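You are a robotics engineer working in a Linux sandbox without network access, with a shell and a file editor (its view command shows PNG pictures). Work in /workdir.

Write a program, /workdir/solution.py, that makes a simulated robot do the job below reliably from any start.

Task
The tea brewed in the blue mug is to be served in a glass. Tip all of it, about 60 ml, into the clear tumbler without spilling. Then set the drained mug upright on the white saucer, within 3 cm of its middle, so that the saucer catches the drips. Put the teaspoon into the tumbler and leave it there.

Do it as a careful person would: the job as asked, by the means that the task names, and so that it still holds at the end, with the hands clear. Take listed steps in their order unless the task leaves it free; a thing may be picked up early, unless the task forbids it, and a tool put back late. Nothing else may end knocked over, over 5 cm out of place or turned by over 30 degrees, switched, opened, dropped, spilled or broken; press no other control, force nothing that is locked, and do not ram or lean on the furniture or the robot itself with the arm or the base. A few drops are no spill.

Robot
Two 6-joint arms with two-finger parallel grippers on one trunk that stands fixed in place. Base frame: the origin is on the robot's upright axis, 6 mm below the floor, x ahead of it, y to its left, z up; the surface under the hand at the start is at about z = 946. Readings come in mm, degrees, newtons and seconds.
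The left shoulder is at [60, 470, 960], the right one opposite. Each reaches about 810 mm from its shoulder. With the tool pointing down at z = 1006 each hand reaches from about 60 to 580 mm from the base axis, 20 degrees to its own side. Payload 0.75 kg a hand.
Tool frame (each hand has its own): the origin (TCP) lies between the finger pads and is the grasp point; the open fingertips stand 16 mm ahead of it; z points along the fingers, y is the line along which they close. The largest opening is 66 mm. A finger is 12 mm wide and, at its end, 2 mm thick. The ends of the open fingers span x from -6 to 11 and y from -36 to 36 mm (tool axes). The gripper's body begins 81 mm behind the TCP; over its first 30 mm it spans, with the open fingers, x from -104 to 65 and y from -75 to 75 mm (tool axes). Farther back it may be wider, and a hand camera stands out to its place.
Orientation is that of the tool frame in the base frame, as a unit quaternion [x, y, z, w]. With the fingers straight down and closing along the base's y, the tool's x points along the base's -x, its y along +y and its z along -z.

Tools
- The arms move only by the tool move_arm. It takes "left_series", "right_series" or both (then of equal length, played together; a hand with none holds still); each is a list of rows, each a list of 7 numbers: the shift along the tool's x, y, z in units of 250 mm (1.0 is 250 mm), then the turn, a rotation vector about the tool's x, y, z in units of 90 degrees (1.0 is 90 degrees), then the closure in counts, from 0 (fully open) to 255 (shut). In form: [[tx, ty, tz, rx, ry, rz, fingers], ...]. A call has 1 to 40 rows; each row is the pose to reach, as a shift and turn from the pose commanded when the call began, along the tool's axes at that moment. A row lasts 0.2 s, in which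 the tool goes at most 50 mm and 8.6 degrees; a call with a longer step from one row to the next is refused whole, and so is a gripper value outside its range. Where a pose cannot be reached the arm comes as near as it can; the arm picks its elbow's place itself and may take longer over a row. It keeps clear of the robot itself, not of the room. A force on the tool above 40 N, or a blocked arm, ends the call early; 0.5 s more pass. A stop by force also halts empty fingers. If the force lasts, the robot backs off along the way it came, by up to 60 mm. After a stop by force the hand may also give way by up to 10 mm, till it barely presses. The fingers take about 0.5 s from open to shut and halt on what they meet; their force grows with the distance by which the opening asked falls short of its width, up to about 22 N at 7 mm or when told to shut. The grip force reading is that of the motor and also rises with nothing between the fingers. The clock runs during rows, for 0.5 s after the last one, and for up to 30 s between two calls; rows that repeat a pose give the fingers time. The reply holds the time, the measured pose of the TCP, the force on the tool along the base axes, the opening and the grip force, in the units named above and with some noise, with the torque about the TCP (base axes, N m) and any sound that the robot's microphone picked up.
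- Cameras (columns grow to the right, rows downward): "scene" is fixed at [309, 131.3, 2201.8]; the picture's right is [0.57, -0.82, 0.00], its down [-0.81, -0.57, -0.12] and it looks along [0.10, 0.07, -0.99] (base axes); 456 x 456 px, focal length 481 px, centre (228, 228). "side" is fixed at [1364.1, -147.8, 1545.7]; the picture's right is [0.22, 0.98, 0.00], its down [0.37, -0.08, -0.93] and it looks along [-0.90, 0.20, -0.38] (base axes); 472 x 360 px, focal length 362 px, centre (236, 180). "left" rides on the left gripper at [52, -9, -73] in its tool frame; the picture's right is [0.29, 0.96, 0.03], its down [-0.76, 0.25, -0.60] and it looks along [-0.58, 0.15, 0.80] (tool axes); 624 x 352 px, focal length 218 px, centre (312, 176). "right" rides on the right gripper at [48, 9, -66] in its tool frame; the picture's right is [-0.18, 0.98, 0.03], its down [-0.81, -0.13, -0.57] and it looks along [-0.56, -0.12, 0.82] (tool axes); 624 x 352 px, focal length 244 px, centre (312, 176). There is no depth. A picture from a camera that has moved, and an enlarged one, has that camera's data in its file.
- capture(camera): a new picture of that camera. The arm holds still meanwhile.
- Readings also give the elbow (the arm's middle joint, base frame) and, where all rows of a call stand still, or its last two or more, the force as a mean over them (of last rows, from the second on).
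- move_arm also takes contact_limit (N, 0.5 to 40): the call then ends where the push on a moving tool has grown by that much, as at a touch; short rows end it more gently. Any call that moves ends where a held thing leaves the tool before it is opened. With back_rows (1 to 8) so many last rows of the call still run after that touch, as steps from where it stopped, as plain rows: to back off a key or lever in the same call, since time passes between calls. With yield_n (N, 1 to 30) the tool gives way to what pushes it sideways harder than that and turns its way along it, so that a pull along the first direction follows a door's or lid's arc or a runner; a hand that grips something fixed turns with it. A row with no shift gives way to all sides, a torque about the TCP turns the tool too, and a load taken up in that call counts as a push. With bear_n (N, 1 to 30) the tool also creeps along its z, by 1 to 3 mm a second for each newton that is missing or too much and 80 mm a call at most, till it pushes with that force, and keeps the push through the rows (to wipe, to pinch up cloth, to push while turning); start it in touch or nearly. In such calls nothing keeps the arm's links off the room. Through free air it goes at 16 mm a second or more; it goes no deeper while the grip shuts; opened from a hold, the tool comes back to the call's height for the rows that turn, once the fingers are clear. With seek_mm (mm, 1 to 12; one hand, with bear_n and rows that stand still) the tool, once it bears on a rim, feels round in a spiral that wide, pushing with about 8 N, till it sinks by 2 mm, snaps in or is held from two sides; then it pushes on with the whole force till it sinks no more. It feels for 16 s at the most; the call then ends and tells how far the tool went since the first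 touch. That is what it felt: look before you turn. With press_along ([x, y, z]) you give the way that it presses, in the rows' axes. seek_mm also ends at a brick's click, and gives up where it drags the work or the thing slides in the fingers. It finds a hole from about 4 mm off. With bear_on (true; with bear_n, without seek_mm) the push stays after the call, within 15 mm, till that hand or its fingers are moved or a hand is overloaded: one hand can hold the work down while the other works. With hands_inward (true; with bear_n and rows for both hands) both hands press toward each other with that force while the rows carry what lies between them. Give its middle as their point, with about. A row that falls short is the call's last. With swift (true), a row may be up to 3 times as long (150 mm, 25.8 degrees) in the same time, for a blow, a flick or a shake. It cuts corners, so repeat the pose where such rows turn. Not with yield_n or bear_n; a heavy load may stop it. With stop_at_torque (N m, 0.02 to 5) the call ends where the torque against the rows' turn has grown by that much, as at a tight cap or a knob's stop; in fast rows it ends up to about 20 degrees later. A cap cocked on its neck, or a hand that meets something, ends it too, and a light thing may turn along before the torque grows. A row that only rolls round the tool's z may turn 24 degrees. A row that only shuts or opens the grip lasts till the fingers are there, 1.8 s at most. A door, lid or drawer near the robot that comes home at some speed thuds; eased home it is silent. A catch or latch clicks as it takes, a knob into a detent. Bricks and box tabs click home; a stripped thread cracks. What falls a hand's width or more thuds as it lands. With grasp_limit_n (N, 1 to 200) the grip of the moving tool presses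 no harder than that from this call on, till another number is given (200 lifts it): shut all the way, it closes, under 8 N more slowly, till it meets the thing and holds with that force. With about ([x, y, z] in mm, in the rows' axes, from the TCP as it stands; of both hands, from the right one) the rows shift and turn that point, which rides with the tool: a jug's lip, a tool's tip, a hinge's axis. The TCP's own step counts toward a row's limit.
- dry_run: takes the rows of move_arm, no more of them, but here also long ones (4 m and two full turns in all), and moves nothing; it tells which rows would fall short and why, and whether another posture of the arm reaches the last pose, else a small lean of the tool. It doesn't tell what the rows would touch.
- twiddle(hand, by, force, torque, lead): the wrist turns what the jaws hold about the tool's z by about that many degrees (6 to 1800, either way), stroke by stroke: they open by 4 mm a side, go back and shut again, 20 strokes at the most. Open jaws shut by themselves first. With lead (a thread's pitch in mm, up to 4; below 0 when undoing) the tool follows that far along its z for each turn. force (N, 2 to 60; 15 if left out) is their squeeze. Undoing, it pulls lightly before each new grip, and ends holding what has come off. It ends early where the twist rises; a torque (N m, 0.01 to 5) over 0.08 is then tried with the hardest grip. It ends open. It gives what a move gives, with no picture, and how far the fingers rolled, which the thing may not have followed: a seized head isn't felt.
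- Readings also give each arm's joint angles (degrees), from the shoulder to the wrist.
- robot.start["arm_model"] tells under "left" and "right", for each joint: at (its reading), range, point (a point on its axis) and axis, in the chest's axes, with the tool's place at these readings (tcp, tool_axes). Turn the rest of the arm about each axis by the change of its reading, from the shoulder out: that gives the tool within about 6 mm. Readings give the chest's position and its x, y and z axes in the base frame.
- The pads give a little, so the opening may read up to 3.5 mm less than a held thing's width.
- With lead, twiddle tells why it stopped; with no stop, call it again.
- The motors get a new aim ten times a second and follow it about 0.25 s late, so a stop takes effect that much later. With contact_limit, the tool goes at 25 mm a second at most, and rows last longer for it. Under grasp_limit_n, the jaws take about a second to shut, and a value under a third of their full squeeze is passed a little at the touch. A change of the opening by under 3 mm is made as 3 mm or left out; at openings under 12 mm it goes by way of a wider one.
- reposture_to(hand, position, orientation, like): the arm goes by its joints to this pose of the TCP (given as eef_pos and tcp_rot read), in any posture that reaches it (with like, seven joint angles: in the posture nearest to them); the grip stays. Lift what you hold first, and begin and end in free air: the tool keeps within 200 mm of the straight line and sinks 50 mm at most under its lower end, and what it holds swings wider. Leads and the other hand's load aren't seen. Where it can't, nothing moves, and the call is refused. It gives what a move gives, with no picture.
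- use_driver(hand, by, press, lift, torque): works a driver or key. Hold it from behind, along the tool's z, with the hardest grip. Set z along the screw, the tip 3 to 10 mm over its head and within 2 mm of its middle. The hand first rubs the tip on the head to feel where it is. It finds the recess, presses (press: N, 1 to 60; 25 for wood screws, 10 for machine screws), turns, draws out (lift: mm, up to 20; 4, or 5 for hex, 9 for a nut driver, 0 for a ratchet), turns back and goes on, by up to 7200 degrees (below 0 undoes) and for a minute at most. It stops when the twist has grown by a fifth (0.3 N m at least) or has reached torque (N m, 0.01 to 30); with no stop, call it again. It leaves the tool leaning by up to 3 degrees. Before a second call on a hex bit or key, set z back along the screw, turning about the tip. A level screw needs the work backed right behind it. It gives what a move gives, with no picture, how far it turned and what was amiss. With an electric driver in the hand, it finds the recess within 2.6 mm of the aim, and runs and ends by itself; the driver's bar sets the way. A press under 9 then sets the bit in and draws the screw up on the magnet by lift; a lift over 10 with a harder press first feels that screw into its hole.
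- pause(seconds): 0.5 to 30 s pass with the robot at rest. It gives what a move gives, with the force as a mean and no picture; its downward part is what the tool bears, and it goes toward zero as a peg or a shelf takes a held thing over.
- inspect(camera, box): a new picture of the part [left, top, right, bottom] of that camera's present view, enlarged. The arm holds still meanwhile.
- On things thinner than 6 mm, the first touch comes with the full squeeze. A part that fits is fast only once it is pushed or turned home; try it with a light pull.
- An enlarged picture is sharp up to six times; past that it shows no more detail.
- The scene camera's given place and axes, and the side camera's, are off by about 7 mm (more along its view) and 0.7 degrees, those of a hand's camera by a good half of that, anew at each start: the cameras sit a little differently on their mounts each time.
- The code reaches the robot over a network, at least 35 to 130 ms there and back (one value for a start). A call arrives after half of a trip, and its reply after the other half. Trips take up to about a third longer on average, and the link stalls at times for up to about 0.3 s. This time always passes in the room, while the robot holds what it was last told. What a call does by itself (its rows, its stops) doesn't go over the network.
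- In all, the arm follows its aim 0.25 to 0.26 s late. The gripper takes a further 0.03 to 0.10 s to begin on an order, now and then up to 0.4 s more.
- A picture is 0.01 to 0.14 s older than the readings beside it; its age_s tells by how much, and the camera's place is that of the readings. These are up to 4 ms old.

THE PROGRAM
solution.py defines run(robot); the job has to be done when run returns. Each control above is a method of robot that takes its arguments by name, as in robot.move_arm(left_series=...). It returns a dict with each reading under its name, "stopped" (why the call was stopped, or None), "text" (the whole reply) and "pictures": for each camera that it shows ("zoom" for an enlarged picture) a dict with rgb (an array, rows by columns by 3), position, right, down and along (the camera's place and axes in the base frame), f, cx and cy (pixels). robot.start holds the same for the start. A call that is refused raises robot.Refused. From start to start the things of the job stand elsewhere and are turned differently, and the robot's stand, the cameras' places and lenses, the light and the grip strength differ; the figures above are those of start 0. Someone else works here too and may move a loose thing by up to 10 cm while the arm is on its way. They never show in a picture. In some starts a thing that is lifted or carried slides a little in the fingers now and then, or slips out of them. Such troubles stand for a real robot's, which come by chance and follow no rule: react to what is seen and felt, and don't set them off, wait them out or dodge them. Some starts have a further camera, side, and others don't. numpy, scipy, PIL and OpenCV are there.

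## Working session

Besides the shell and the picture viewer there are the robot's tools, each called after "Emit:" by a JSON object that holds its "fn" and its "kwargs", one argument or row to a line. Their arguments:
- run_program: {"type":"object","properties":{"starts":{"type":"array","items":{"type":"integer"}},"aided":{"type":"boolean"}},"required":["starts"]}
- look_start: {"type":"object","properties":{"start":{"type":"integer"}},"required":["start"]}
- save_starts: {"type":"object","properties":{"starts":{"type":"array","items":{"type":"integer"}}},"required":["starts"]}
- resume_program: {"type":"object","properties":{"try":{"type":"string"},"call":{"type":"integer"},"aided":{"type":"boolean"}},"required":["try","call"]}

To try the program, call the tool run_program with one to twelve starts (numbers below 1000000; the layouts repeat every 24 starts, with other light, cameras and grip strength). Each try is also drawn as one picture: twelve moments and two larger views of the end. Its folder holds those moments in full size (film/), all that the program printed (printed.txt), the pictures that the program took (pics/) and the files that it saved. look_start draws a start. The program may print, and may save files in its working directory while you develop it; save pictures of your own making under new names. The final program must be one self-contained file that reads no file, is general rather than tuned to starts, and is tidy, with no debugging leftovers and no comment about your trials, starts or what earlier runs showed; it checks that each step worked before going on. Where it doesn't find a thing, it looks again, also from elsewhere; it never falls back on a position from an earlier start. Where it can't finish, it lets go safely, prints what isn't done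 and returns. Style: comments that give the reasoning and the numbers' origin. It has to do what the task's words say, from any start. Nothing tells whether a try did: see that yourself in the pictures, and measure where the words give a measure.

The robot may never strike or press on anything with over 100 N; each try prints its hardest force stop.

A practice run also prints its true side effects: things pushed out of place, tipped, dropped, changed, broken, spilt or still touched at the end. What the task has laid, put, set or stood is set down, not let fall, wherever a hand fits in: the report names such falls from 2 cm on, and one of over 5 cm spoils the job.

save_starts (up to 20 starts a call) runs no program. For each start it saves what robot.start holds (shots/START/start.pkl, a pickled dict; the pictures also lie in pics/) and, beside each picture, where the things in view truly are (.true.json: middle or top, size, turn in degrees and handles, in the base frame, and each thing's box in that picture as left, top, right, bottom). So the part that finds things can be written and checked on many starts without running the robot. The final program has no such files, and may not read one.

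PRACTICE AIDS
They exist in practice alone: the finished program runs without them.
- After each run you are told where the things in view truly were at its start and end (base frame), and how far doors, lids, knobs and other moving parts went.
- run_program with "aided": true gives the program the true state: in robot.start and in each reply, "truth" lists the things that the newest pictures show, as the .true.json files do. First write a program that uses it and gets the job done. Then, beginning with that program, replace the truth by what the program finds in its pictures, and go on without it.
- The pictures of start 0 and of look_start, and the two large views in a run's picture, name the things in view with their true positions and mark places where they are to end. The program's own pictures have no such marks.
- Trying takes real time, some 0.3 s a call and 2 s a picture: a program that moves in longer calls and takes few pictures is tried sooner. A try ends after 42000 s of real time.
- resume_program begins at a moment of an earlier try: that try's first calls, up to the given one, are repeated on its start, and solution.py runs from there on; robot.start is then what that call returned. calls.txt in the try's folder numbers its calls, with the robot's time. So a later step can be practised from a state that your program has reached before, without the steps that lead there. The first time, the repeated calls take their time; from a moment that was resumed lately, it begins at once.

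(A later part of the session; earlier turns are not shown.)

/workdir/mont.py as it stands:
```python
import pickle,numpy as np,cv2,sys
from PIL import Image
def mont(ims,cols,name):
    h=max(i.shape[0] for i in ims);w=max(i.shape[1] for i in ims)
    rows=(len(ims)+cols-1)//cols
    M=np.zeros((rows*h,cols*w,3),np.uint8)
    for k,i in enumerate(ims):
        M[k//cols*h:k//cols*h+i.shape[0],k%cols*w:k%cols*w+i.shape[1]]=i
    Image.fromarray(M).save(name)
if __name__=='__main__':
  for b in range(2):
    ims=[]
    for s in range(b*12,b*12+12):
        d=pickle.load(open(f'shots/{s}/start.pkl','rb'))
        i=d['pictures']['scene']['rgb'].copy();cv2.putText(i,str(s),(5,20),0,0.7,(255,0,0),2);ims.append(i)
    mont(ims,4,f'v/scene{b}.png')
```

```bash
cd /workdir && cat src/p4_table.py src/p5_plan.py
```

```text
# ---------------------------------------------------------------- the table, seen from above
class Table:
    """Where the things stand, as the overhead camera shows them."""

    # The part of the table that is searched: a little more than both arms reach.
    LOW, HIGH, GRAIN = (150.0, -1100.0), (950.0, 1100.0), 2.5

    def __init__(self, robot, arms):
        self.robot, self.arms = robot, arms
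        self.rise = 0.0         # correction of the camera's height
        self.places = {}
        self.bare, self.others = None, []
        self.whole = self.prepared(robot.start['pictures']['scene'])

    def prepared(self, picture, fingers_of=None):
        """The picture with the arms marked as hidden, but for the fingers of one of them."""
        view = View.of(picture)
        view.pose[2, 3] += self.rise
        for arm in self.arms:
            balls = arm.balls()
            balls = balls[balls[:, 3] > 12] if arm is fingers_of else balls
            radii = (balls[:, 3] + 3) * view.f / view.local(balls[:, :3])[:, 2]
            for (u, v), radius in zip(view.project(balls[:, :3]), radii):
                cv2.circle(view.hidden, (int(u), int(v)), int(radius), 1, -1)
        return view

    def capture(self, camera):
        return self.prepared(self.robot.capture(camera=camera)['pictures'][camera])

    def zoom(self, point, half, fingers_of=None):
        """A new, enlarged picture of `half` mm around a point."""
        size = np.array(self.whole.hidden.shape[::-1])
        side = int(min(2 * half * self.whole.f / self.whole.local(point)[2], size.min()))
        left, top = np.clip(self.whole.project(point) - side / 2, 0, size - side).astype(int).tolist()
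        reply = self.robot.inspect(camera='scene', box=[left, top, left + side, top + side])
        return self.prepared(reply['pictures']['zoom'], fingers_of)

    def candidates(self, name, view, count=3):
        """The likeliest places of a thing in a picture of the table, best first."""
        height = {'mug': 60.0, 'glass': GLASS_H, 'saucer': SAUCER_H, 'spoon': 8.0}[name]
        view = view.from_above(self.LOW, self.HIGH, TABLE + height, self.GRAIN)
        if name in ('glass', 'saucer'):
            outline, kind, step = LOOKS[name]

            def bold(eye):
                # The glass's rim is about a pixel wide here, and blur spreads its edges.
                points, normals = outline(eye)
                return points + (0.7 * self.GRAIN if name == 'glass' else 0.0) * normals, normals

            middle = standing(np.append(np.add(self.LOW, self.HIGH) / 2, TABLE))
            reach = np.array(view.hidden.shape[::-1]) // 2
            return [pose for _, pose in view.search((bold, kind, step / 2), [middle], reach, 1.0, count)]
        score, yaws = self.blue_patches(view) if name == 'mug' else self.spoon_shapes(view)
        found = []
        for _ in range(count):
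            u, v = cv2.minMaxLoc(score)[3]
            found.append(standing(view.at_height(np.array([u, v]), TABLE + height) - height * UP, yaws[v, u]))
            cv2.circle(score, (u, v), int(90 / self.GRAIN), -9.0, -1)
        return found

    def blue_patches(self, view):
        """Nothing else on the table is as blue as the mug: 0.3 above the table in the blue shade."""
        shade, light, free = view.shade('blue'), -view.shade('dark'), view.hidden == 0
        table = np.median(shade[free & (light > np.median(light[free]))])
        blue = np.clip(shade - table - 0.3, 0, 0.5) ** 2 * free
        return cv2.GaussianBlur(blue, (0, 0), 35 / self.GRAIN), np.zeros(shade.shape)

    def spoon_shapes(self, view):
        """A spoon differs from the table along its handle and in its bowl, and has bare table all
        round it, which a seam or an edge has not. Returns the best agreement and its yaw, per pixel."""
        behind = np.log(cv2.medianBlur(view.rgb, 31)[..., 1].astype(np.float32) + 12)
        differs = np.abs(np.log(view.rgb[..., 1].astype(np.float32) + 12) - behind)
        differs = np.clip(differs / 0.15 - 0.3, 0, 1) * (view.hidden == 0)
        u, v = np.meshgrid(*[np.arange(-38, 39) * self.GRAIN] * 2)
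        scores = []
        for c, s, _ in heading(np.arange(0, 360, 4.0)):
            x, y = c * u - s * v, np.abs(s * u + c * v)
            gap = np.hypot(np.maximum(np.abs(x) - SPOON_HALF, 0), np.maximum(y - np.interp(x, *SPOON.T[:2]), 0))
            band = (gap > 6) & (gap < 20)
            parts = (((gap == 0) & (x < 23), 1), ((gap == 0) & (x >= 23), 1),
                     (band, -2), (band & (y < 6), -1))
            kernel = sum(weight * part / part.sum() for part, weight in parts)
            scores.append(cv2.filter2D(differs, -1, kernel.astype(np.float32)))
        return np.max(scores, 0), 4.0 * np.argmax(scores, 0)

    def examine(self, name, guess, reach, yaws=(0,)):
        """Look closely for a thing at the height of a guess and within `reach` mm of it."""
        look = LOOKS[name]
        middle = self.whole.trace(look[0], guess)[0].mean(0)
        view = self.zoom(middle, 85 + reach)
        scale = view.f / view.local(middle)[2]
        start = view.search(look, [guess @ turn('z', yaw) for yaw in yaws], reach * scale, 2.0)[0][1]
        start[:3, 3] = view.at_height(view.project(start[:3, 3]), guess[2, 3])
        # A free height takes up a size that is a few percent off, and tells the camera's own height.
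        fit = view.fit(look, start, [10, 10, 25, 0.01, 0.01, 10 if name in ('mug', 'spoon') else 0.01])
        seen = view.trace(look[0], fit.pose)[0].mean(0)
        fit.above = fit.pose[2, 3] - guess[2, 3]
        fit.pose[:3, 3] += view.at_height(view.project(seen), seen[2] - fit.above) - seen
        fit.view = view
        return fit

    @staticmethod
    def toward_handle(view, mug):
        """The mug's pose, turned so that its handle covers the blue that shows beside its body."""
        blue = view.shade('blue')
        blue = np.clip(blue - np.median(blue) - 0.15, -0.1, 0.3) * (view.hidden == 0)
        rims = [(MUG_R + 3) * heading(np.arange(0, 360, 10.0)) + z * UP for z in (0, MUG_H)]
        cv2.fillConvexPoly(blue, cv2.convexHull(view.project(apply(mug, np.vstack(rims))).astype(np.int32)), 0)
        poses = mug @ turn('z', np.arange(360.0))
        covered = values_at(cv2.GaussianBlur(blue, (0, 0), 4), view.project(apply(poses, handle_line(30))))
        return poses[np.argmax(covered.sum(1))]

    def find(self, name, views):
        """Search the pictures for a thing and note its place. Returns the fit, or None."""
        yaws = (-4, -2, 0, 2, 4, 176, 178, 180, 182, 184) if name == 'spoon' else (0,)
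        for guess in (guess for view in views for guess in self.candidates(name, view)):
            fit = self.examine(name, guess, 80 if name == 'mug' else 30, yaws)
            if name == 'mug':
                on_saucer = 'saucer' in self.places and apart(fit.pose, self.places['saucer']) < SAUCER_R
                guess = shift(z=SAUCER_FLOOR * on_saucer) @ self.toward_handle(fit.view, fit.pose)
                fit = self.examine(name, guess, 8, range(-5, 6))
            if fit.in_view >= 0.6 and fit.support >= 0.6 and abs(fit.above) < 70:
                self.places[name] = fit.pose
                return fit
        return None

    def confirm(self, name):
        """Make sure that nobody has moved a thing, as far as the arms leave it in view."""
        place = self.places[name]
        fit = self.examine(name, place, 4)
        if fit.in_view > 0.4 and (fit.support < 0.35 or apart(fit.pose, place) > 7):
            raise Trouble(f'the {name} is no longer where it was')

    def level(self, fits):
        """The rims' sizes in the picture tell how high the camera is above the table."""
        rise = -np.median([fit.above for name, fit in fits.items() if name != 'spoon'])
        for name, fit in fits.items():
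            seen = fit.view.trace(LOOKS[name][0], fit.pose)[0].mean(0)
            sight = seen - self.whole.pose[:3, 3]
            self.places[name] = shift(*(-rise * sight[:2] / sight[2])) @ fit.pose
        self.rise += rise
        self.whole.pose[2, 3] += rise

    def chart(self):
        """Note where the table is bare, and what else stands on it. Bare table has no edges and is
        about as bright as beside the glass, which floor and robot are not."""
        view = self.whole.from_above(self.LOW, self.HIGH, TABLE, self.GRAIN)
        shade = cv2.GaussianBlur(np.log(view.rgb.astype(np.float32) + 12), (0, 0), 1.0)
        edges = np.abs(shade - cv2.GaussianBlur(shade, (0, 0), 2.5)).max(2) > 0.06
        around = view.project(self.places['glass'][:3, 3] + 90 * heading(np.arange(0, 360, 10.0)))
        dim = shade[..., 1] < np.median(values_at(shade[..., 1], around)) - 0.4
        taken = (edges | dim | (view.hidden > 0)).astype(np.uint8)
        taken[[0, -1]] = taken[:, [0, -1]] = 1
        self.bare = view, cv2.distanceTransform(1 - taken, cv2.DIST_L2, 3) * self.GRAIN
        # Heights don't show from above. Roundish things of a cup's size are taken to be tall.
        self.others = []
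        count, labels = cv2.connectedComponents(cv2.morphologyEx(taken, cv2.MORPH_CLOSE, np.ones((7, 7))))
        for label in range(1, count):
            hull = cv2.convexHull(np.argwhere(labels.T == label))
            centre, radius = cv2.minEnclosingCircle(hull)
            place = standing(view.at_height(np.array(centre), TABLE + 50))
            if (25 < radius * self.GRAIN < 85 and cv2.contourArea(hull) > 1.3 * radius ** 2
                    and all(apart(place, known) > 80 for known in self.places.values())):
                self.others.append((*place[:2, 3], radius * self.GRAIN, 110.0))

    def room(self, points):
        """How far bare table reaches around each point."""
        view, distance = self.bare
        return values_at(distance, view.project(points))


# ---------------------------------------------------------------- grips and goals
# tool, entry: the tool's pose in the thing's frame when it holds it, and when the open jaws go in.
# widths: what the jaws read when they hold it. serves: whether the job can be done in this grip;
# the others only move the thing to a better place.
Grip = namedtuple('Grip', 'name tool entry opening widths dislike serves')
Hold = namedtuple('Hold', 'arm branch grip')
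# paths: the ways to choose from, each a row of the thing's poses that begins in free air.
Goal = namedtuple('Goal', 'paths dislike lets_go')

CARRY = 45.0    # things are carried just high enough to pass over the saucer
LOOSE = 16.0    # an opening in which a handle is just free


def mug_grips():
    def through(radius, height, depth, yaw, pitch):
        return shift(radius, 0, height) @ turn('z', yaw) @ turn('y', 90 + pitch) @ shift(*(depth * UP - TIP))

    grips = []
    for side, pitch, skew in itertools.product((90, -90), (18, 26, 34), (-20, -10, 0, 10, 20)):
        # From the side, one finger through the handle: the bow then bears on both edges of that
        # finger and cannot pivot. The finger goes in where the loop leaves it 6 mm all round, and
        # rises to the bow's crest. A steeper wedge fills the loop sooner, so it goes less deep.
        # Taken askew, the mug turns square to the jaws as it lifts.
        depth = 17 - 0.2 * (pitch - 18)
        tool, entry = through(71.5, 55, depth, side, pitch), through(71.5, 49, depth - 4, side + skew, pitch)
        dislike = (skew / 17) ** 2 + ((pitch - 20) / 20) ** 2
        grips.append(Grip('mug', tool, entry, 24.0, (5.0, 16.0), dislike, True))
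    for around, side, pitch in itertools.product(range(60, 301, 30), (90, -90), (50, 65, 80)):
        # By the wall from above.
        tool = turn('z', around) @ through(MUG_R - 2.5, MUG_H - 6, 24, side, pitch)
        grips.append(Grip('mug', tool, tool, 32.0, (0.8, 16.0), 1.5 + ((85 - pitch) / 45) ** 2, False))
    return grips


def spoon_grips():
    grips = []
    # By the handle's edges. Near its end the fingers will stay above the glass's rim, but there it
    # lies so low that the jaws have to be nearly level. The neck stands high enough for any slant.
    spots = [(-36, roll) for roll in (-15, 0, 15)] + [(-8, roll) for roll in range(-42, 43, 14)]
    for (x, roll), yaw, lean, skew in itertools.product(spots, (0, 180), range(-42, 43, 14), (-25, 0, 25)):
        spot = shift(x, 0, np.interp(x, SPOON[:, 0], SPOON[:, 2]) - 1)
        slant = turn('x', roll) @ turn('y', 180 - lean) @ turn('z', yaw) @ shift(*-TIP)
        lowest = min(apply(spot @ slant, finger_corners(side, LOOSE, 1))[:, 2].min() for side in (-1, 1))
        slant = slant @ shift(z=-lowest / slant[2, 2])
        dislike = (roll / 30) ** 2 + (lean / 42) ** 4 + (skew / 30) ** 2
        grips.append(Grip('spoon', spot @ slant, spot @ turn('z', skew) @ slant, 28.0, (0.8, 11.0), dislike, x == -36))
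    return grips


GRIPS = {'mug': mug_grips(), 'spoon': spoon_grips()}

# Balls (x, y, z, radius) that cover a carried thing, and upright cylinders (x, radius, top) that
# cover a standing one.
CARRIED = {'mug': np.array([(*26 * heading(a)[:2], z, 16) for a in np.arange(0, 360, 45.0) for z in (14, 81)]),
           'spoon': np.array([(-60, 0, 3, 10), (0, 0, 9, 8), (30, 0, 8, 14), (56, 0, 8, 14)], float)}
STANDING = {'mug': [(0, MUG_R, MUG_H), (62, 16, 86)], 'glass': [(0, GLASS_R, GLASS_H)],
            'saucer': [(0, SAUCER_R, SAUCER_H)], 'spoon': [(-47, 24, 8), (0, 24, 14), (47, 24, 14)]}

# The pour as (tilt, lip short of the glass's axis, lip above its rim). 60 ml reach the lip at about
# 67 degrees and 90 ml at 60, so the lip is in place by 55. It stays as low as 15 mm between the
# mug's wall and the rim allow, and short of the middle because the stream arcs forward.
POUR = np.array([(0, 70, 48), (15, 60, 47), (30, 44, 45), (45, 24, 42), (55, 14, 37), (65, 12, 29),
                 (75, 12, 23), (88, 10, 18), (100, 8, 16), (112, 6, 16)], float)


def pouring(glass):
    """From any side of the glass, over the lip opposite the handle or a little beside it."""
    tilt, short, above = POUR.T
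    lips = np.array([shift(-x, 0, GLASS_H + z) for x, z in zip(short, above)]) @ turn('y', tilt)
    choices = list(itertools.product(range(0, 360, 10), (-30, -15, 0, 15, 30)))
    paths = [standing(glass[:3, 3], way) @ lips @ shift(-MUG_R, 0, -MUG_H) @ turn('z', 180 + beside)
             for way, beside in choices]
    return Goal(np.array(paths), np.array([(beside / 60) ** 2 for _, beside in choices]), False)


def setting_down(places, dislike=0.0):
    above = places.copy()
    above[:, 2, 3] = TABLE + CARRY
    return Goal(np.stack([above, places], 1), dislike, True)


def onto_saucer(saucer):
    return setting_down(shift(z=SAUCER_FLOOR) @ saucer @ turn('z', np.arange(0, 360, 10.0)))


def into_glass(glass):
    """Bowl first down the middle, then leaning toward the rim on which it is to rest."""
    choices = list(itertools.product(range(0, 360, 10), (-20, 20)))
    tip = shift(-SPOON_HALF, 0, -SPOON[-1, 2])
    paths = [[standing(glass[:3, 3], way) @ shift(-x * np.sign(lean), 0, z) @ turn('y', 90 + share * lean) @ tip
              for x, z, share in ((3, GLASS_H + 35, 0.4), (3, GLASS_H, 0.4), (8, 45, 0.5), (12, GLASS_FLOOR + 4, 1))]
             for way, lean in choices]
    # Leaning away from the hand, it sinks out of the jaws by itself.
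    return Goal(np.array(paths), np.array([0.5 * (lean > 0) for _, lean in choices]), True)


# ---------------------------------------------------------------- planning
def shortfall(value, least, ample):
    """0 where the value is ample, rising steeply toward the least that will do, infinite beyond."""
    share = np.maximum((ample - value) / (ample - least), 0)
    return np.where(share > 1, np.inf, share ** 2 + 2 * share ** 8)


def overhead(arm, tools):
    """The tool poses raised clear of everything, and drawn in till the wrist is 540 mm from the shoulder."""
    out = tools.copy()
    out[..., 2, 3] = np.maximum(out[..., 2, 3], TABLE + 240)
    wrist = out[..., :3, 3] - HAND * out[..., :3, 2] - arm.shoulder
    excess = np.hypot(wrist[..., 0], wrist[..., 1]) - np.sqrt(np.maximum(540 ** 2 - wrist[..., 2] ** 2, 200 ** 2))
    out[..., :3, 3] -= np.maximum(excess, 0)[..., None] * heading(bearing(wrist))
    return out


def way_in(arm, tools):
    """Stations on the way to a grip: overhead, two for looking, 45 mm before the thing, and at it."""
    near = tools @ shift(z=-45)
    # A level hand has to come down behind the thing. A steep one is above it already, and with the
    # arm stretched it has to give way toward the shoulder as it rises.
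    level = np.hypot(tools[..., 0, 2], tools[..., 1, 2])[..., None, None] ** 4
    back = near + level * (shift(z=15) @ tools @ shift(z=-85) - near)
    top = overhead(arm, back)
    second = back + 0.15 * (1 - level) * (top - back)
    return np.stack([top, back + 0.42 * (top - back), second, near, tools], -3)


def as_gripped(grip, place):
    """The thing's pose once it has turned square to the jaws."""
    return place @ placed(grip.entry, grip.tool) @ inv(grip.tool)


class Planner:
    """Chooses among grips and paths by cost: the sum of what each lacks in margin."""

    REGRIP = 3.0    # cost of having to set the thing down and take it anew

    def __init__(self, table, arms):
        self.table, self.arms = table, arms

    def gaps(self, balls, radii, arm, but):
        """Least distance, for each path, between the balls and all that stands on the table."""
        cylinders = [(*(place @ shift(x))[:2, 3], radius, top) for name, place in self.table.places.items()
                     if name != but for x, radius, top in STANDING[name]]
        cylinders += [(*other.rest[:2, 3], 110.0, 600.0) for other in self.arms if other is not arm]
        gap = np.inf
        for x, y, radius, top in cylinders + self.table.others:
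            beside = np.maximum(np.hypot(balls[..., 0] - x, balls[..., 1] - y) - radius, 0)
            gap = np.minimum(gap, (np.hypot(beside, np.maximum(balls[..., 2] - TABLE - top, 0)) - radii).min((1, 2)))
        return gap

    def cost(self, hold, tools, lifted=False, swept=False):
        """Cost of each row of tool poses. lifted: the thing's weight is on the hand. swept: the
        thing itself has to keep clear of the others too."""
        arm, branch, grip = hold
        q = arm.joints(tools, branch)
        low, high = q.min(1).T, q.max(1).T
        # The joints' ranges, less some degrees. With the elbow under 40, friction reads as a force
        # that stops the arm; with the wrist straight, its two rolling joints whirl.
        cost = (shortfall(high[1], 67, 58) + 2 * shortfall(low[2], 42, 64) + shortfall(high[2], 160, 145)
                + shortfall((branch * q[..., 4]).min(1), 11, 25) + shortfall(low[4], -99, -88)
                + shortfall(high[4], 120, 110) + shortfall(np.abs(q[..., [3, 5]]).max((1, 2)), 165, 145))
        cost += shortfall(sag(q, float(lifted and grip.name == 'mug'))[0].max(1), arm.strength, arm.strength - 0.2)
        cost[(np.abs(np.diff(q, axis=1)) > 90).any((1, 2))] = np.inf
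        able = np.isfinite(cost)
        if not able.any():
            return cost
        tools, q = tools[able], q[able]
        hand = hand_balls(grip.opening)
        body = hand[:, 3] > 12
        elbow = arm.shoulder + (turn('z', q[..., 0]) @ turn('y', q[..., 1] + CRANK))[..., None, :3, 2] * UPPER_ARM
        forearm = elbow + np.linspace(0, 0.85, 6)[:, None] * (apply(tools, -HAND * UP[None]) - elbow)
        balls = apply(tools, hand[:, :3])
        gap = np.minimum(self.gaps(balls, hand[:, 3], arm, grip.name), self.gaps(forearm, 38.0, arm, grip.name))
        if swept:
            thing = CARRIED[grip.name]
            gap = np.minimum(gap, self.gaps(apply(tools @ inv(grip.tool), thing[:, :3]), thing[:, 3], arm, grip.name))
        floor = (balls[:, :, body, 2] - hand[body, 3]).min((1, 2)) - TABLE
        cost[able] += 2 * shortfall(gap, 6, 26) + shortfall(floor, 8, 22)
        return cost

    def entry_cost(self, hold, places, leaving=False):
        """Cost of reaching for the thing at each place, or of leaving it there."""
        grip = hold.grip
        way = way_in(hold.arm, places @ (placed(grip.tool, grip.entry) if leaving else grip.entry))
        parts = np.arange(3)[:, None, None] / 3
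        between = way[:, :-1, None] + parts * np.diff(way, axis=1)[:, :, None]
        return self.cost(hold, np.concatenate([between.reshape(len(way), -1, 4, 4), way[:, -1:]], 1))

    def goal_cost(self, hold, goal):
        cost = goal.dislike + self.cost(hold, goal.paths @ hold.grip.tool, lifted=True)
        able = np.isfinite(cost)
        if goal.lets_go and able.any():
            cost[able] += 0.5 * self.entry_cost(hold, goal.paths[able, -1], leaving=True)
        return cost

    def lift_off(self, hold, place):
        """Cost, last pose on the table and first pose in the air. At full stretch the shoulder cannot
        raise the mug, so from there it is first drawn nearer on the table."""
        inward = bearing(hold.arm.shoulder - place[:3, 3])
        choices = list(itertools.product((0, 15, 30, 50, 75), (0, -30, 30, -60, 60), (0, 25)))
        parts = np.linspace(0, 1, 4)
        slides = np.array([[shift(*part * far * heading(inward + aside)) for part in parts]
                           for far, aside, _ in choices]) @ place
        lifts = np.array([[shift(*part * (CARRY * UP + slant * heading(inward + aside))) for part in parts]
                          for _, aside, slant in choices]) @ slides[:, -1:]
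        far, tool = np.array(choices)[:, 0], hold.grip.tool
        cost = (np.where(far > 0, 0.2 + far / 200 + 0.3 * self.cost(hold, slides[:, 1:] @ tool, swept=True), 0)
                + 0.5 * self.cost(hold, lifts @ tool, lifted=True)
                + 0.2 * self.cost(hold, lifts[:, 2:] @ tool, swept=True))
        k = np.argmin(cost)
        return cost[k], slides[k, -1], lifts[k, -1]

    def route(self, hold, start, end):
        """Cost and corners of the best way for the held thing: straight, round the glass or over it."""
        middle = nudged(start, twist_between(start, end) / 2)
        ways = [[end]]
        for around, radius in itertools.product(np.arange(0, 360, 45.0), (130, 230)):
            corner = middle.copy()
            corner[:2, 3] = (self.table.places['glass'][:3, 3] + radius * heading(around))[:2]
            ways.append([corner, end])
        ways.append([shift(z=max(TABLE + MUG_H + 30 - pose[2, 3], 1)) @ pose for pose in (start, end)] + [end])
        best = np.inf, None
        for way in ways:
            poses = sampled([start] + way, 20, 6)
            steps = np.diff(poses[:, :3, 3], axis=0)
            swing = np.linalg.norm(twist_between(start, end)[3:])
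            effort = (np.linalg.norm(steps, axis=1).sum() + 4 * np.abs(steps[:, 2]).sum() + 2 * swing) / 2000
            lack = self.cost(hold, poses[None, 1:] @ hold.grip.tool, lifted=True, swept=True)[0]
            best = min(best, (0.5 * lack + effort, way), key=first)
            if lack < 0.1:
                break
        return best

    def onward(self, hold, start, goals, bound=np.inf):
        """Cost, route and path for the first goal, chosen with an eye to the later ones."""
        costs = self.goal_cost(hold, goals[0])
        # A path that begins near the present pose is the likelier to be reachable from it.
        paths = goals[0].paths
        turns = np.linalg.norm(paths[:, 0, :3, :3] - start[:3, :3], axis=(1, 2))
        best = bound, None, None
        for tried, k in enumerate(np.argsort(costs + 0.1 * turns)[:30]):
            if costs[k] >= best[0] or (tried >= 4 and best[1]):
                break
            cost, way = self.route(hold, start, paths[k, 0])
            cost += costs[k]
            if goals[1:] and cost < best[0]:
                cost += self.onward(hold, paths[k, 0], goals[1:], self.REGRIP)[0]
            if cost < best[0]:
                best = cost, way, paths[k]
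        return best

    def holds(self, name, serving):
        return [Hold(arm, branch, grip) for arm in self.arms for branch in (1, -1)
                for grip in GRIPS[name] if grip.serves or not serving]

    def outlook(self, hold, goals):
        """The least that the goals can cost in this hold, leaving the routes aside."""
        costs = [self.goal_cost(hold, goal).min() for goal in goals]
        return hold.grip.dislike + costs[0] + np.minimum(costs[1:], self.REGRIP).sum()

    def best_hold(self, name, place, goals, serving=True):
        """Cost and hold in which to take the thing from that place to the goals; None if there is none."""
        entries = [(self.entry_cost(hold, place[None])[0], hold) for hold in self.holds(name, serving)]
        ranked = sorted(((entry + self.outlook(hold, goals), entry + hold.grip.dislike, hold)
                         for entry, hold in entries if np.isfinite(entry)), key=first)
        best = np.inf, None
        for tried, (least, spent, hold) in enumerate(ranked):
            if least >= best[0] or (tried >= 6 and best[1]):
                break
            lift, _, lifted = self.lift_off(hold, as_gripped(hold.grip, place))
            cost, way, _ = self.onward(hold, lifted, goals, best[0] - spent)
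            if way and spent + lift + cost < best[0]:
                best = spent + lift + cost, hold
        return best

    def better_places(self, name, goals):
        """The goal of setting the thing down on bare table from where the goals can be reached."""
        grid = itertools.product(range(340, 720, 40), range(-640, 680, 40))
        places = np.concatenate([shift(x, y, TABLE) @ turn('z', np.arange(0, 360, 30.0)) for x, y in grid])
        for x, radius, _ in STANDING[name]:
            places = places[self.table.room((places @ shift(x))[:, :3, 3]) > radius + 25]
        worth = np.full(len(places), np.inf)
        for arm in self.arms:
            outlooks = [(self.outlook(hold, goals), hold) for hold in self.holds(name, True) if hold.arm is arm]
            for outlook, hold in sorted(outlooks, key=first)[:6]:
                worth = np.minimum(worth, outlook + self.entry_cost(hold, places))
        distance = np.linalg.norm(places[:, :2, 3] - self.table.places[name][:2, 3], axis=1)
        return setting_down(places, 2 * worth + distance / 1000)
```

```bash
cd /workdir && cat src/p6_job.py devhook.py ed.py sf.py
```

```text
# ---------------------------------------------------------------- the job
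LOOSE = 16.0     # an opening in which a handle is just free

Step = namedtuple('Step', 'text thing target goal action')


class Job:
    def __init__(self, robot):
        self.robot = robot
        self.arms = [Arm(robot, side) for side in ('left', 'right')]
        self.table = Table(robot, self.arms)
        self.planner = Planner(self.table, self.arms)
        self.hold = None
        self.steps = [Step('tip the tea into the tumbler', 'mug', 'glass', pouring, self.pour),
                      Step('set the mug on the saucer', 'mug', 'saucer', onto_saucer, self.stand_on_saucer),
                      Step('put the spoon into the tumbler', 'spoon', 'glass', into_glass, self.put_in_glass)]

    # ------------------------------------------------------------ looking
    def survey(self, names):
        self.table.refresh()
        fits = {name: self.table.find(name) for name in names}
        for name, fit in fits.items():
            if not fit:
                raise Trouble(f'the {name} is not to be seen')
        self.table.chart()
        return fits

    def sight(self, arm, name):
        """Correct the arm by a thing on the table that its camera shows. Returns whether it did."""
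        view, look, place = arm.view(), LOOKS[name], self.table.places[name]
        self.table.confirm(name)
        sight = view.trace(look[0], place)[0].mean(0) - view.pose[:3, 3]
        reach = 8 + 3 * arm.scatter()
        depths = np.linspace(-0.7, 0.7, 7) * reach
        guess = view.search(look, [shift(*(d * unit(sight))) @ place for d in depths],
                            reach * view.f / np.linalg.norm(sight), 2.0)[0][1]
        fit = view.fit(look, guess, [8, 8, 8, 3, 3, 0.01 if name == 'glass' else 4], 6)
        if fit.in_view < 0.2 or fit.support < 0.6:
            return False
        believed = arm.pose
        arm.learn(lambda error: believed @ inv(arm.links(error)[2]) @ place, fit, [0.7, 0.7, 0.7, 1.5, 1.5, 2])
        return True

    def actual(self):
        """The hold as it is, with the slip."""
        arm, _, grip = self.hold
        return self.hold._replace(grip=grip._replace(tool=grip.tool @ inv(arm.slip(arm.error))))

    def carried(self):
        """Where the held thing is believed to be."""
        return self.hold.arm.pose @ inv(self.actual().grip.tool)

    def check_hold(self):
        """See by the hand's camera how the thing sits in the fingers now."""
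        arm, _, grip = self.hold
        view, look = arm.view(), counted_from(grip.tool, LOOKS[grip.name])
        view.pose = arm.mount
        sigma = [2, 1, 2, 4, 5, 4]
        fit = view.fit(look, arm.slip(arm.error), sigma, 6)
        arm.allow_slip(sigma)
        if fit.support < 0.75:
            swings = itertools.product(range(-24, 25, 8), range(-36, 37, 9), range(-14, 15, 7))
            guess = view.search(look, [nudged(np.eye(4), np.array([0, 0, 0, *s])) for s in swings], 21, 3.0)[0][1]
            other = view.fit(look, guess, 2 * np.array(sigma), 8)
            if other.support > max(fit.support + 0.1, 0.6):
                fit = other
                arm.allow_slip(2 * np.array(sigma), fit.pose)
        if fit.support > 0.55:
            arm.learn(arm.slip, fit, [0.7, 0.7, 0.7, 1, 2, 1])

    def sight_from_above(self):
        """Correct the arm by where the overhead camera shows the mug that it holds."""
        self.check_hold()
        arm, _, grip = self.hold
        middle = (self.carried() @ shift(z=60))[:3, 3]
        view = self.table.zoom(middle, 110)
        guess = view.search(LOOKS['mug'], [self.carried()], 30 * view.f / view.local(middle)[2], 2.0)[0][1]
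        fit = view.fit(LOOKS['mug'], guess, [10, 10, 10, 4, 4, 4], 5)
        if fit.support < 0.4:
            raise Trouble('the mug is not seen in the hand')
        arm.learn(lambda error: arm.links(error)[2] @ arm.slip(error) @ inv(grip.tool), fit, [1, 1, 5, 1, 1, 2])

    # ------------------------------------------------------------ handling
    def take(self, hold):
        arm, branch, grip = hold
        place = self.table.places[grip.name]
        *stations, grasp = way_in(arm, place @ grip.entry)
        arm.swing_to(stations[0], branch)
        for station in stations[1:]:
            arm.go([station])
            seen = self.sight(arm, grip.name)
        if not seen:
            raise Trouble(f'the {arm.side} hand does not see the {grip.name}')
        arm.opening = grip.opening
        arm.settle(grasp @ shift(z=-30), 1.5)
        self.sight(arm, grip.name)
        if grip.name == 'spoon':
            arm.touch_down(grasp)
        else:
            arm.settle(grasp @ shift(z=-26), 1.5)
            arm.go([grasp], 30.0)
            arm.opening = LOOSE
            arm.go([place @ placed(grip.entry, grip.tool)], 15.0, touching=True)
        arm.set_opening(0.0)
        arm.wait(0.5)
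        self.hold = hold
        arm.allow_slip([3, 1, 3, 5, 5, 5], np.eye(4))
        arm.bear(float(grip.name == 'mug'))
        self.carry([shift(z=CARRY[grip.name]) @ self.carried()], 40.0)
        self.check_hold()

    def carry(self, poses, speed=90.0, spin=25.0):
        arm, _, grip = self.actual()
        arm.go(np.asarray(poses) @ grip.tool, speed, spin)
        if not grip.widths[0] < arm.width < grip.widths[1]:
            self.hold, arm.loaded = None, 0.0
            raise Trouble(f'the jaws read {arm.width:.1f} mm, so they do not hold the {grip.name}')

    def let_go(self):
        arm, _, grip = self.hold
        # The arm would spring up by the weight that it no longer bears.
        arm.bear(0.0)
        out = arm.pose
        if grip.name == 'mug':
            lower = grip.tool[2, 3] - grip.entry[2, 3] + 3
            arm.squeeze = 3.0
            arm.go([shift(z=-lower) @ out @ shift(z=-5)], 10.0, touching=True)
            arm.set_opening(arm.width + 3.5)
            arm.set_opening(LOOSE + 2)
            arm.squeeze = FIRM
        else:
            arm.set_opening(grip.opening)
        stations, self.hold = way_in(arm, arm.pose), None
        arm.go(stations[3:4], 40.0)
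        arm.go(stations[2::-1])
        arm.opening = OPENING
        arm.go([stations[0]])
        arm.swing_to(arm.rest, 1)

    def set_down(self, place):
        self.hold.arm.touch_down(place @ self.actual().grip.tool)
        self.let_go()

    # ------------------------------------------------------------ the steps
    def pour(self, path):
        for stations in (path[:1], path[1:4], path[4:5]):
            self.carry(stations, 60.0, 15.0)
            self.sight_from_above()
            self.table.confirm('glass')
        self.carry(path[4:], 20.0, 5.0)
        self.hold.arm.wait(3.0)
        self.carry(path[::-1], 60.0, 20.0)

    def stand_on_saucer(self, path):
        self.sight_from_above()
        self.set_down(path[-1])
        self.table.places['mug'] = path[-1]

    def put_in_glass(self, path):
        arm = self.hold.arm
        for station in path[:2]:
            self.carry([station], 50.0)
            self.check_hold()
            self.sight(arm, 'glass')
            self.carry([station], 50.0)
        self.carry(path[2:], 30.0)
        self.let_go()

    def advance(self):
        step = self.steps[0]
        name, planner = step.thing, self.planner
        if not self.hold:
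            self.survey({name, 'glass'})
        goals = [s.goal(self.table.places[s.target]) for s in self.steps if s.thing == name]
        direct = True
        if not self.hold:
            place = self.table.places[name]
            cost, hold = planner.best_hold(name, place, goals)
            if cost > planner.REGRIP:
                detour, mover = planner.best_hold(name, place, [planner.better_places(name, goals)], serving=False)
                if detour + planner.REGRIP < cost:
                    hold, direct = mover, False
            if not hold:
                raise Trouble(f'no hand can reach the {name}')
            self.take(hold)
        _, way, path = planner.onward(self.actual(), self.carried(), goals)
        if way and direct:
            self.carry(way)
            step.action(path)
            self.steps.pop(0)
            return
        _, way, path = planner.onward(self.actual(), self.carried(), [planner.better_places(name, goals)])
        if not way:
            raise Trouble(f'there is no way on with the {name}')
        self.carry(way)
        self.set_down(path[-1])

    def work(self):
        self.table.level(self.survey(LOOKS))
        for _ in range(8):
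            if self.steps:
                self.advance()


def run(robot):
    job = Job(robot)
    try:
        job.work()
    except (Trouble, robot.Refused) as trouble:
        print('Stopped:', trouble)

# ======================= dev hook
import pickle as _pk, traceback as _tb, time as _tm
_L=[];_F=open('log.txt','w');_S={'clock':0,'truth':{},'n':0,'job':None,'pic':0}
def _log(*a): print(f"[{_S['n']:3d} {_S['clock']:6.1f}]",*a,file=_F,flush=True)
def _r(v,d=1): return str((np.round(v,d) if d else np.round(v).astype(int)).tolist()).replace(', ',' ').replace('-0.0','0').replace('0.0 ','0 ')
_NM={'mug':'blue mug','glass':'tumbler','saucer':'saucer','spoon':'teaspoon'}
class _Robot:
    def __init__(s,r): s._r=r;s.start=r.start;s.Refused=r.Refused;s._note(r.start)
    def _note(s,o):
        _S['clock']=o.get('clock',_S['clock'])
        for t in o.get('truth') or []:
            old=_S['truth'].get(t['name'])
            if old is None or np.abs(np.subtract(old['centre'],t['centre'])).max()>0.9:
                _S['truth'][t['name']]=t
                if t['name'] in _NM.values() or old: _log('   TRUTH',t['name'],*[str(t.get(k,'')).replace('.0','') for k in('centre','yaw','tilt','foot_top_z','handles')])
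    def __getattr__(s,k):
        f=getattr(s._r,k)
        def g(**kw):
            try: o=f(**kw)
            except Exception as e: _log('REFUSED',k,e);raise
            _S['n']+=1;s._note(o)
            tx=o.get('text','')
            if o.get('stopped'): _log('STOPPED',k,o['stopped'])
            for key in o:
                if 'sound' in key and o[key]: _log('SOUND',o[key])
            _L.append((_S['n'],k,tx[:1500]))
            return o
        return g
def _wrap(cls,name,before=None,after=None):
    f=getattr(cls,name)
    def g(self,*a,**kw):
        b=before(self,*a,**kw) if before else None
        try: o=f(self,*a,**kw)
        except Trouble as e:
            if not getattr(e,'seen',0): e.seen=1;_log('TROUBLE in',name,e)
            raise
        if after: after(self,o,b,*a,**kw)
        return o
    setattr(cls,name,g)
def _fit(view,fit,b,look,guess,sigma,slack=4.0):
    who=[f.name for f in _tb.extract_stack() if f.name not in('g','_fit','fit','<genexpr>','<dictcomp>','<listcomp>')][-2:]
    if who[-1]=='find_mount': return
    im=(255*(view.rgb/255.)**.75).astype('u1');im[view.hidden>0,1]//=2;im=np.ascontiguousarray(im)
    for u,v in view.trace(look[0],fit.pose)[1]:
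        if abs(u)<3000 and abs(v)<3000: cv2.circle(im,(int(round(u)),int(round(v))),1,(255,0,0),-1)
    if not hasattr(view,'num'): _S['pic']+=1;view.num=_S['pic']
    tag=f"{view.num} {who[0]}.{who[1]} v{fit.in_view:.2f} s{fit.support:.2f}"
    cv2.putText(im,tag,(4,20),0,.7,(0,255,0),2);cv2.imwrite(f'f{view.num:03d}.jpg',im[...,::-1])
    _log('  fit',tag,look[1],_r(twist_between(guess,fit.pose)))
_wrap(View,'fit',None,_fit)
_wrap(Arm,'learn',lambda s,*a:s.pose,lambda s,o,b,expect,fit,sigma:_log('  learn',s.side,'d',_r(twist_between(b,s.pose)),'res',_r(twist_between(expect(s.error),fit.pose)),'slip',_r(s.error[9:]),'sc',_r(s.scatter())))
_wrap(Arm,'follow',None,lambda s,o,b,path,touching=False:_log(' move',s.side[0],len(path),'at',_r(s.pose[:3,3],0),'off',_r(twist_between(path[-1],s.pose)),'q',_r(s.q,0),'w',s.width,'T' if touching else ''))
_wrap(Arm,'swing_to',None,lambda s,o,b,pose,br:_log(' swing',s.side[0],'at',_r(s.pose[:3,3],0),'off',_r(twist_between(pose,s.pose)),'q',_r(s.q,0)))
_wrap(Arm,'set_opening',None,lambda s,o,b,w:_log(' open',w,s.width))
def _view(s,v,b):
    j=_S['job'];_pk.dump(dict(rgb=v.rgb,pose=v.pose,f=v.f,centre=v.centre,hidden=v.hidden,mount=s.mount,tool=s.pose,places=dict(j.table.places),grip=j.hold and j.hold.grip.tool,truth=dict(_S['truth']),width=s.width),open(f"h{_S['pic']+1:03d}.pkl",'wb'))
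_wrap(Arm,'view',None,_view)
_wrap(Table,'find',None,lambda s,o,b,name,*a:_log('find',name,o and (_r(o.pose[:3,3]),_r(bearing(o.pose[:3,0])),'above',_r(o.above))))
_wrap(Table,'level',None,lambda s,o,b,f:_log('level',_r(s.rise),{k:_r(p[:2,3]) for k,p in s.places.items()}))
_wrap(Table,'confirm')
def _hd(h): return h and f"{h.arm.side} {h.branch} {h.grip.name} p{_r(h.grip.tool[:3,3],0)} z{_r(h.grip.tool[:3,2],2)} x{_r(h.grip.tool[:3,0],2)} serves={h.grip.serves}"
_wrap(Planner,'best_hold',None,lambda s,o,b,*a,**k:_log('best_hold',_r(o[0],2),_hd(o[1])))
def _car(j,*a,**k):
    if not j.hold: return
    P=j.carried();n=j.hold.grip.name;pt=(P@(shift(73,0,55) if n=='mug' else shift(0,0,7)))[:3,3];s=''
    t=_S['truth'].get(_NM[n]);g=_S['truth'].get('tumbler')
    if t and g:
        off=np.array([*g['centre'][:2],g['foot_top_z'][0]])-j.table.places['glass'][:3,3]
        try:
            tp=t['centre']
            if n=='mug':
                h=t['handles'];h=h[0] if isinstance(h,list) and not np.isscalar(h[0]) else h
                tp=h if not isinstance(h,dict) else [v for v in h.values() if isinstance(v,list) and len(v)==3][0]
            s=f'TRUE-BELIEF {_r(np.array(tp)-off-pt)}'
        except Exception as e: s=repr(e)
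    _log('  held',n,_r(pt),'tilt',_r(tilt_of(P)),'yaw',_r(bearing(P[:3,0])),s)
for _n in('carry','check_hold','sight_from_above'): _wrap(Job,_n,None,_car)
for _n in [k for k in vars(Job) if k in('take','pour','stand_on_saucer','put_in_glass','set_down','let_go','recover','survey','sight')]:
    _wrap(Job,_n,(lambda n:lambda j,*a,**k:(_S.update(job=j),n!='sight' and _log('==',n)))(_n))
_run=run
def run(robot):
    try: _run(_Robot(robot))
    except Exception: _log(_tb.format_exc());print(_tb.format_exc()[-400:])
    _log('END');print('clock',_S['clock'],'calls',_S['n']);_pk.dump(_L,open('texts.pkl','wb'))
def sub(p,a,b):
    import glob
    p=glob.glob(f'src/p{p}_*')[0] if isinstance(p,int) else p
    s=open(p).read();assert s.count(a)==1,(p,s.count(a),a);open(p,'w').write(s.replace(a,b))
def span(p,a,z,b):
    import glob
    p=glob.glob(f'src/p{p}_*')[0] if isinstance(p,int) else p
    s=open(p).read();assert s.count(a)==1,(p,s.count(a),a);i=s.index(a);j=s.index(z,i+1) if z else len(s);open(p,'w').write(s[:i]+b+s[j:])
import sys,glob,cv2,numpy as np
from mont import mont
# sf.py cols width run:n,n,n run:n ...
cols=int(sys.argv[1]);W=int(sys.argv[2]);ims=[]
for a in sys.argv[3:]:
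    r,ns=a.split(':');d=sorted(glob.glob(f'runs/*{r}'))[-1]
    for n in ns.split(','):
        im=cv2.imread(f'{d}/f{int(n):03d}.jpg' if n.isdigit() else glob.glob(f'{d}/{n}')[0])[...,::-1];k=min(W/im.shape[1],0.75*W/im.shape[0])
        ims.append(cv2.resize(im,None,fx=k,fy=k,interpolation=cv2.INTER_AREA))
mont(ims,cols,'v/a.png')
```

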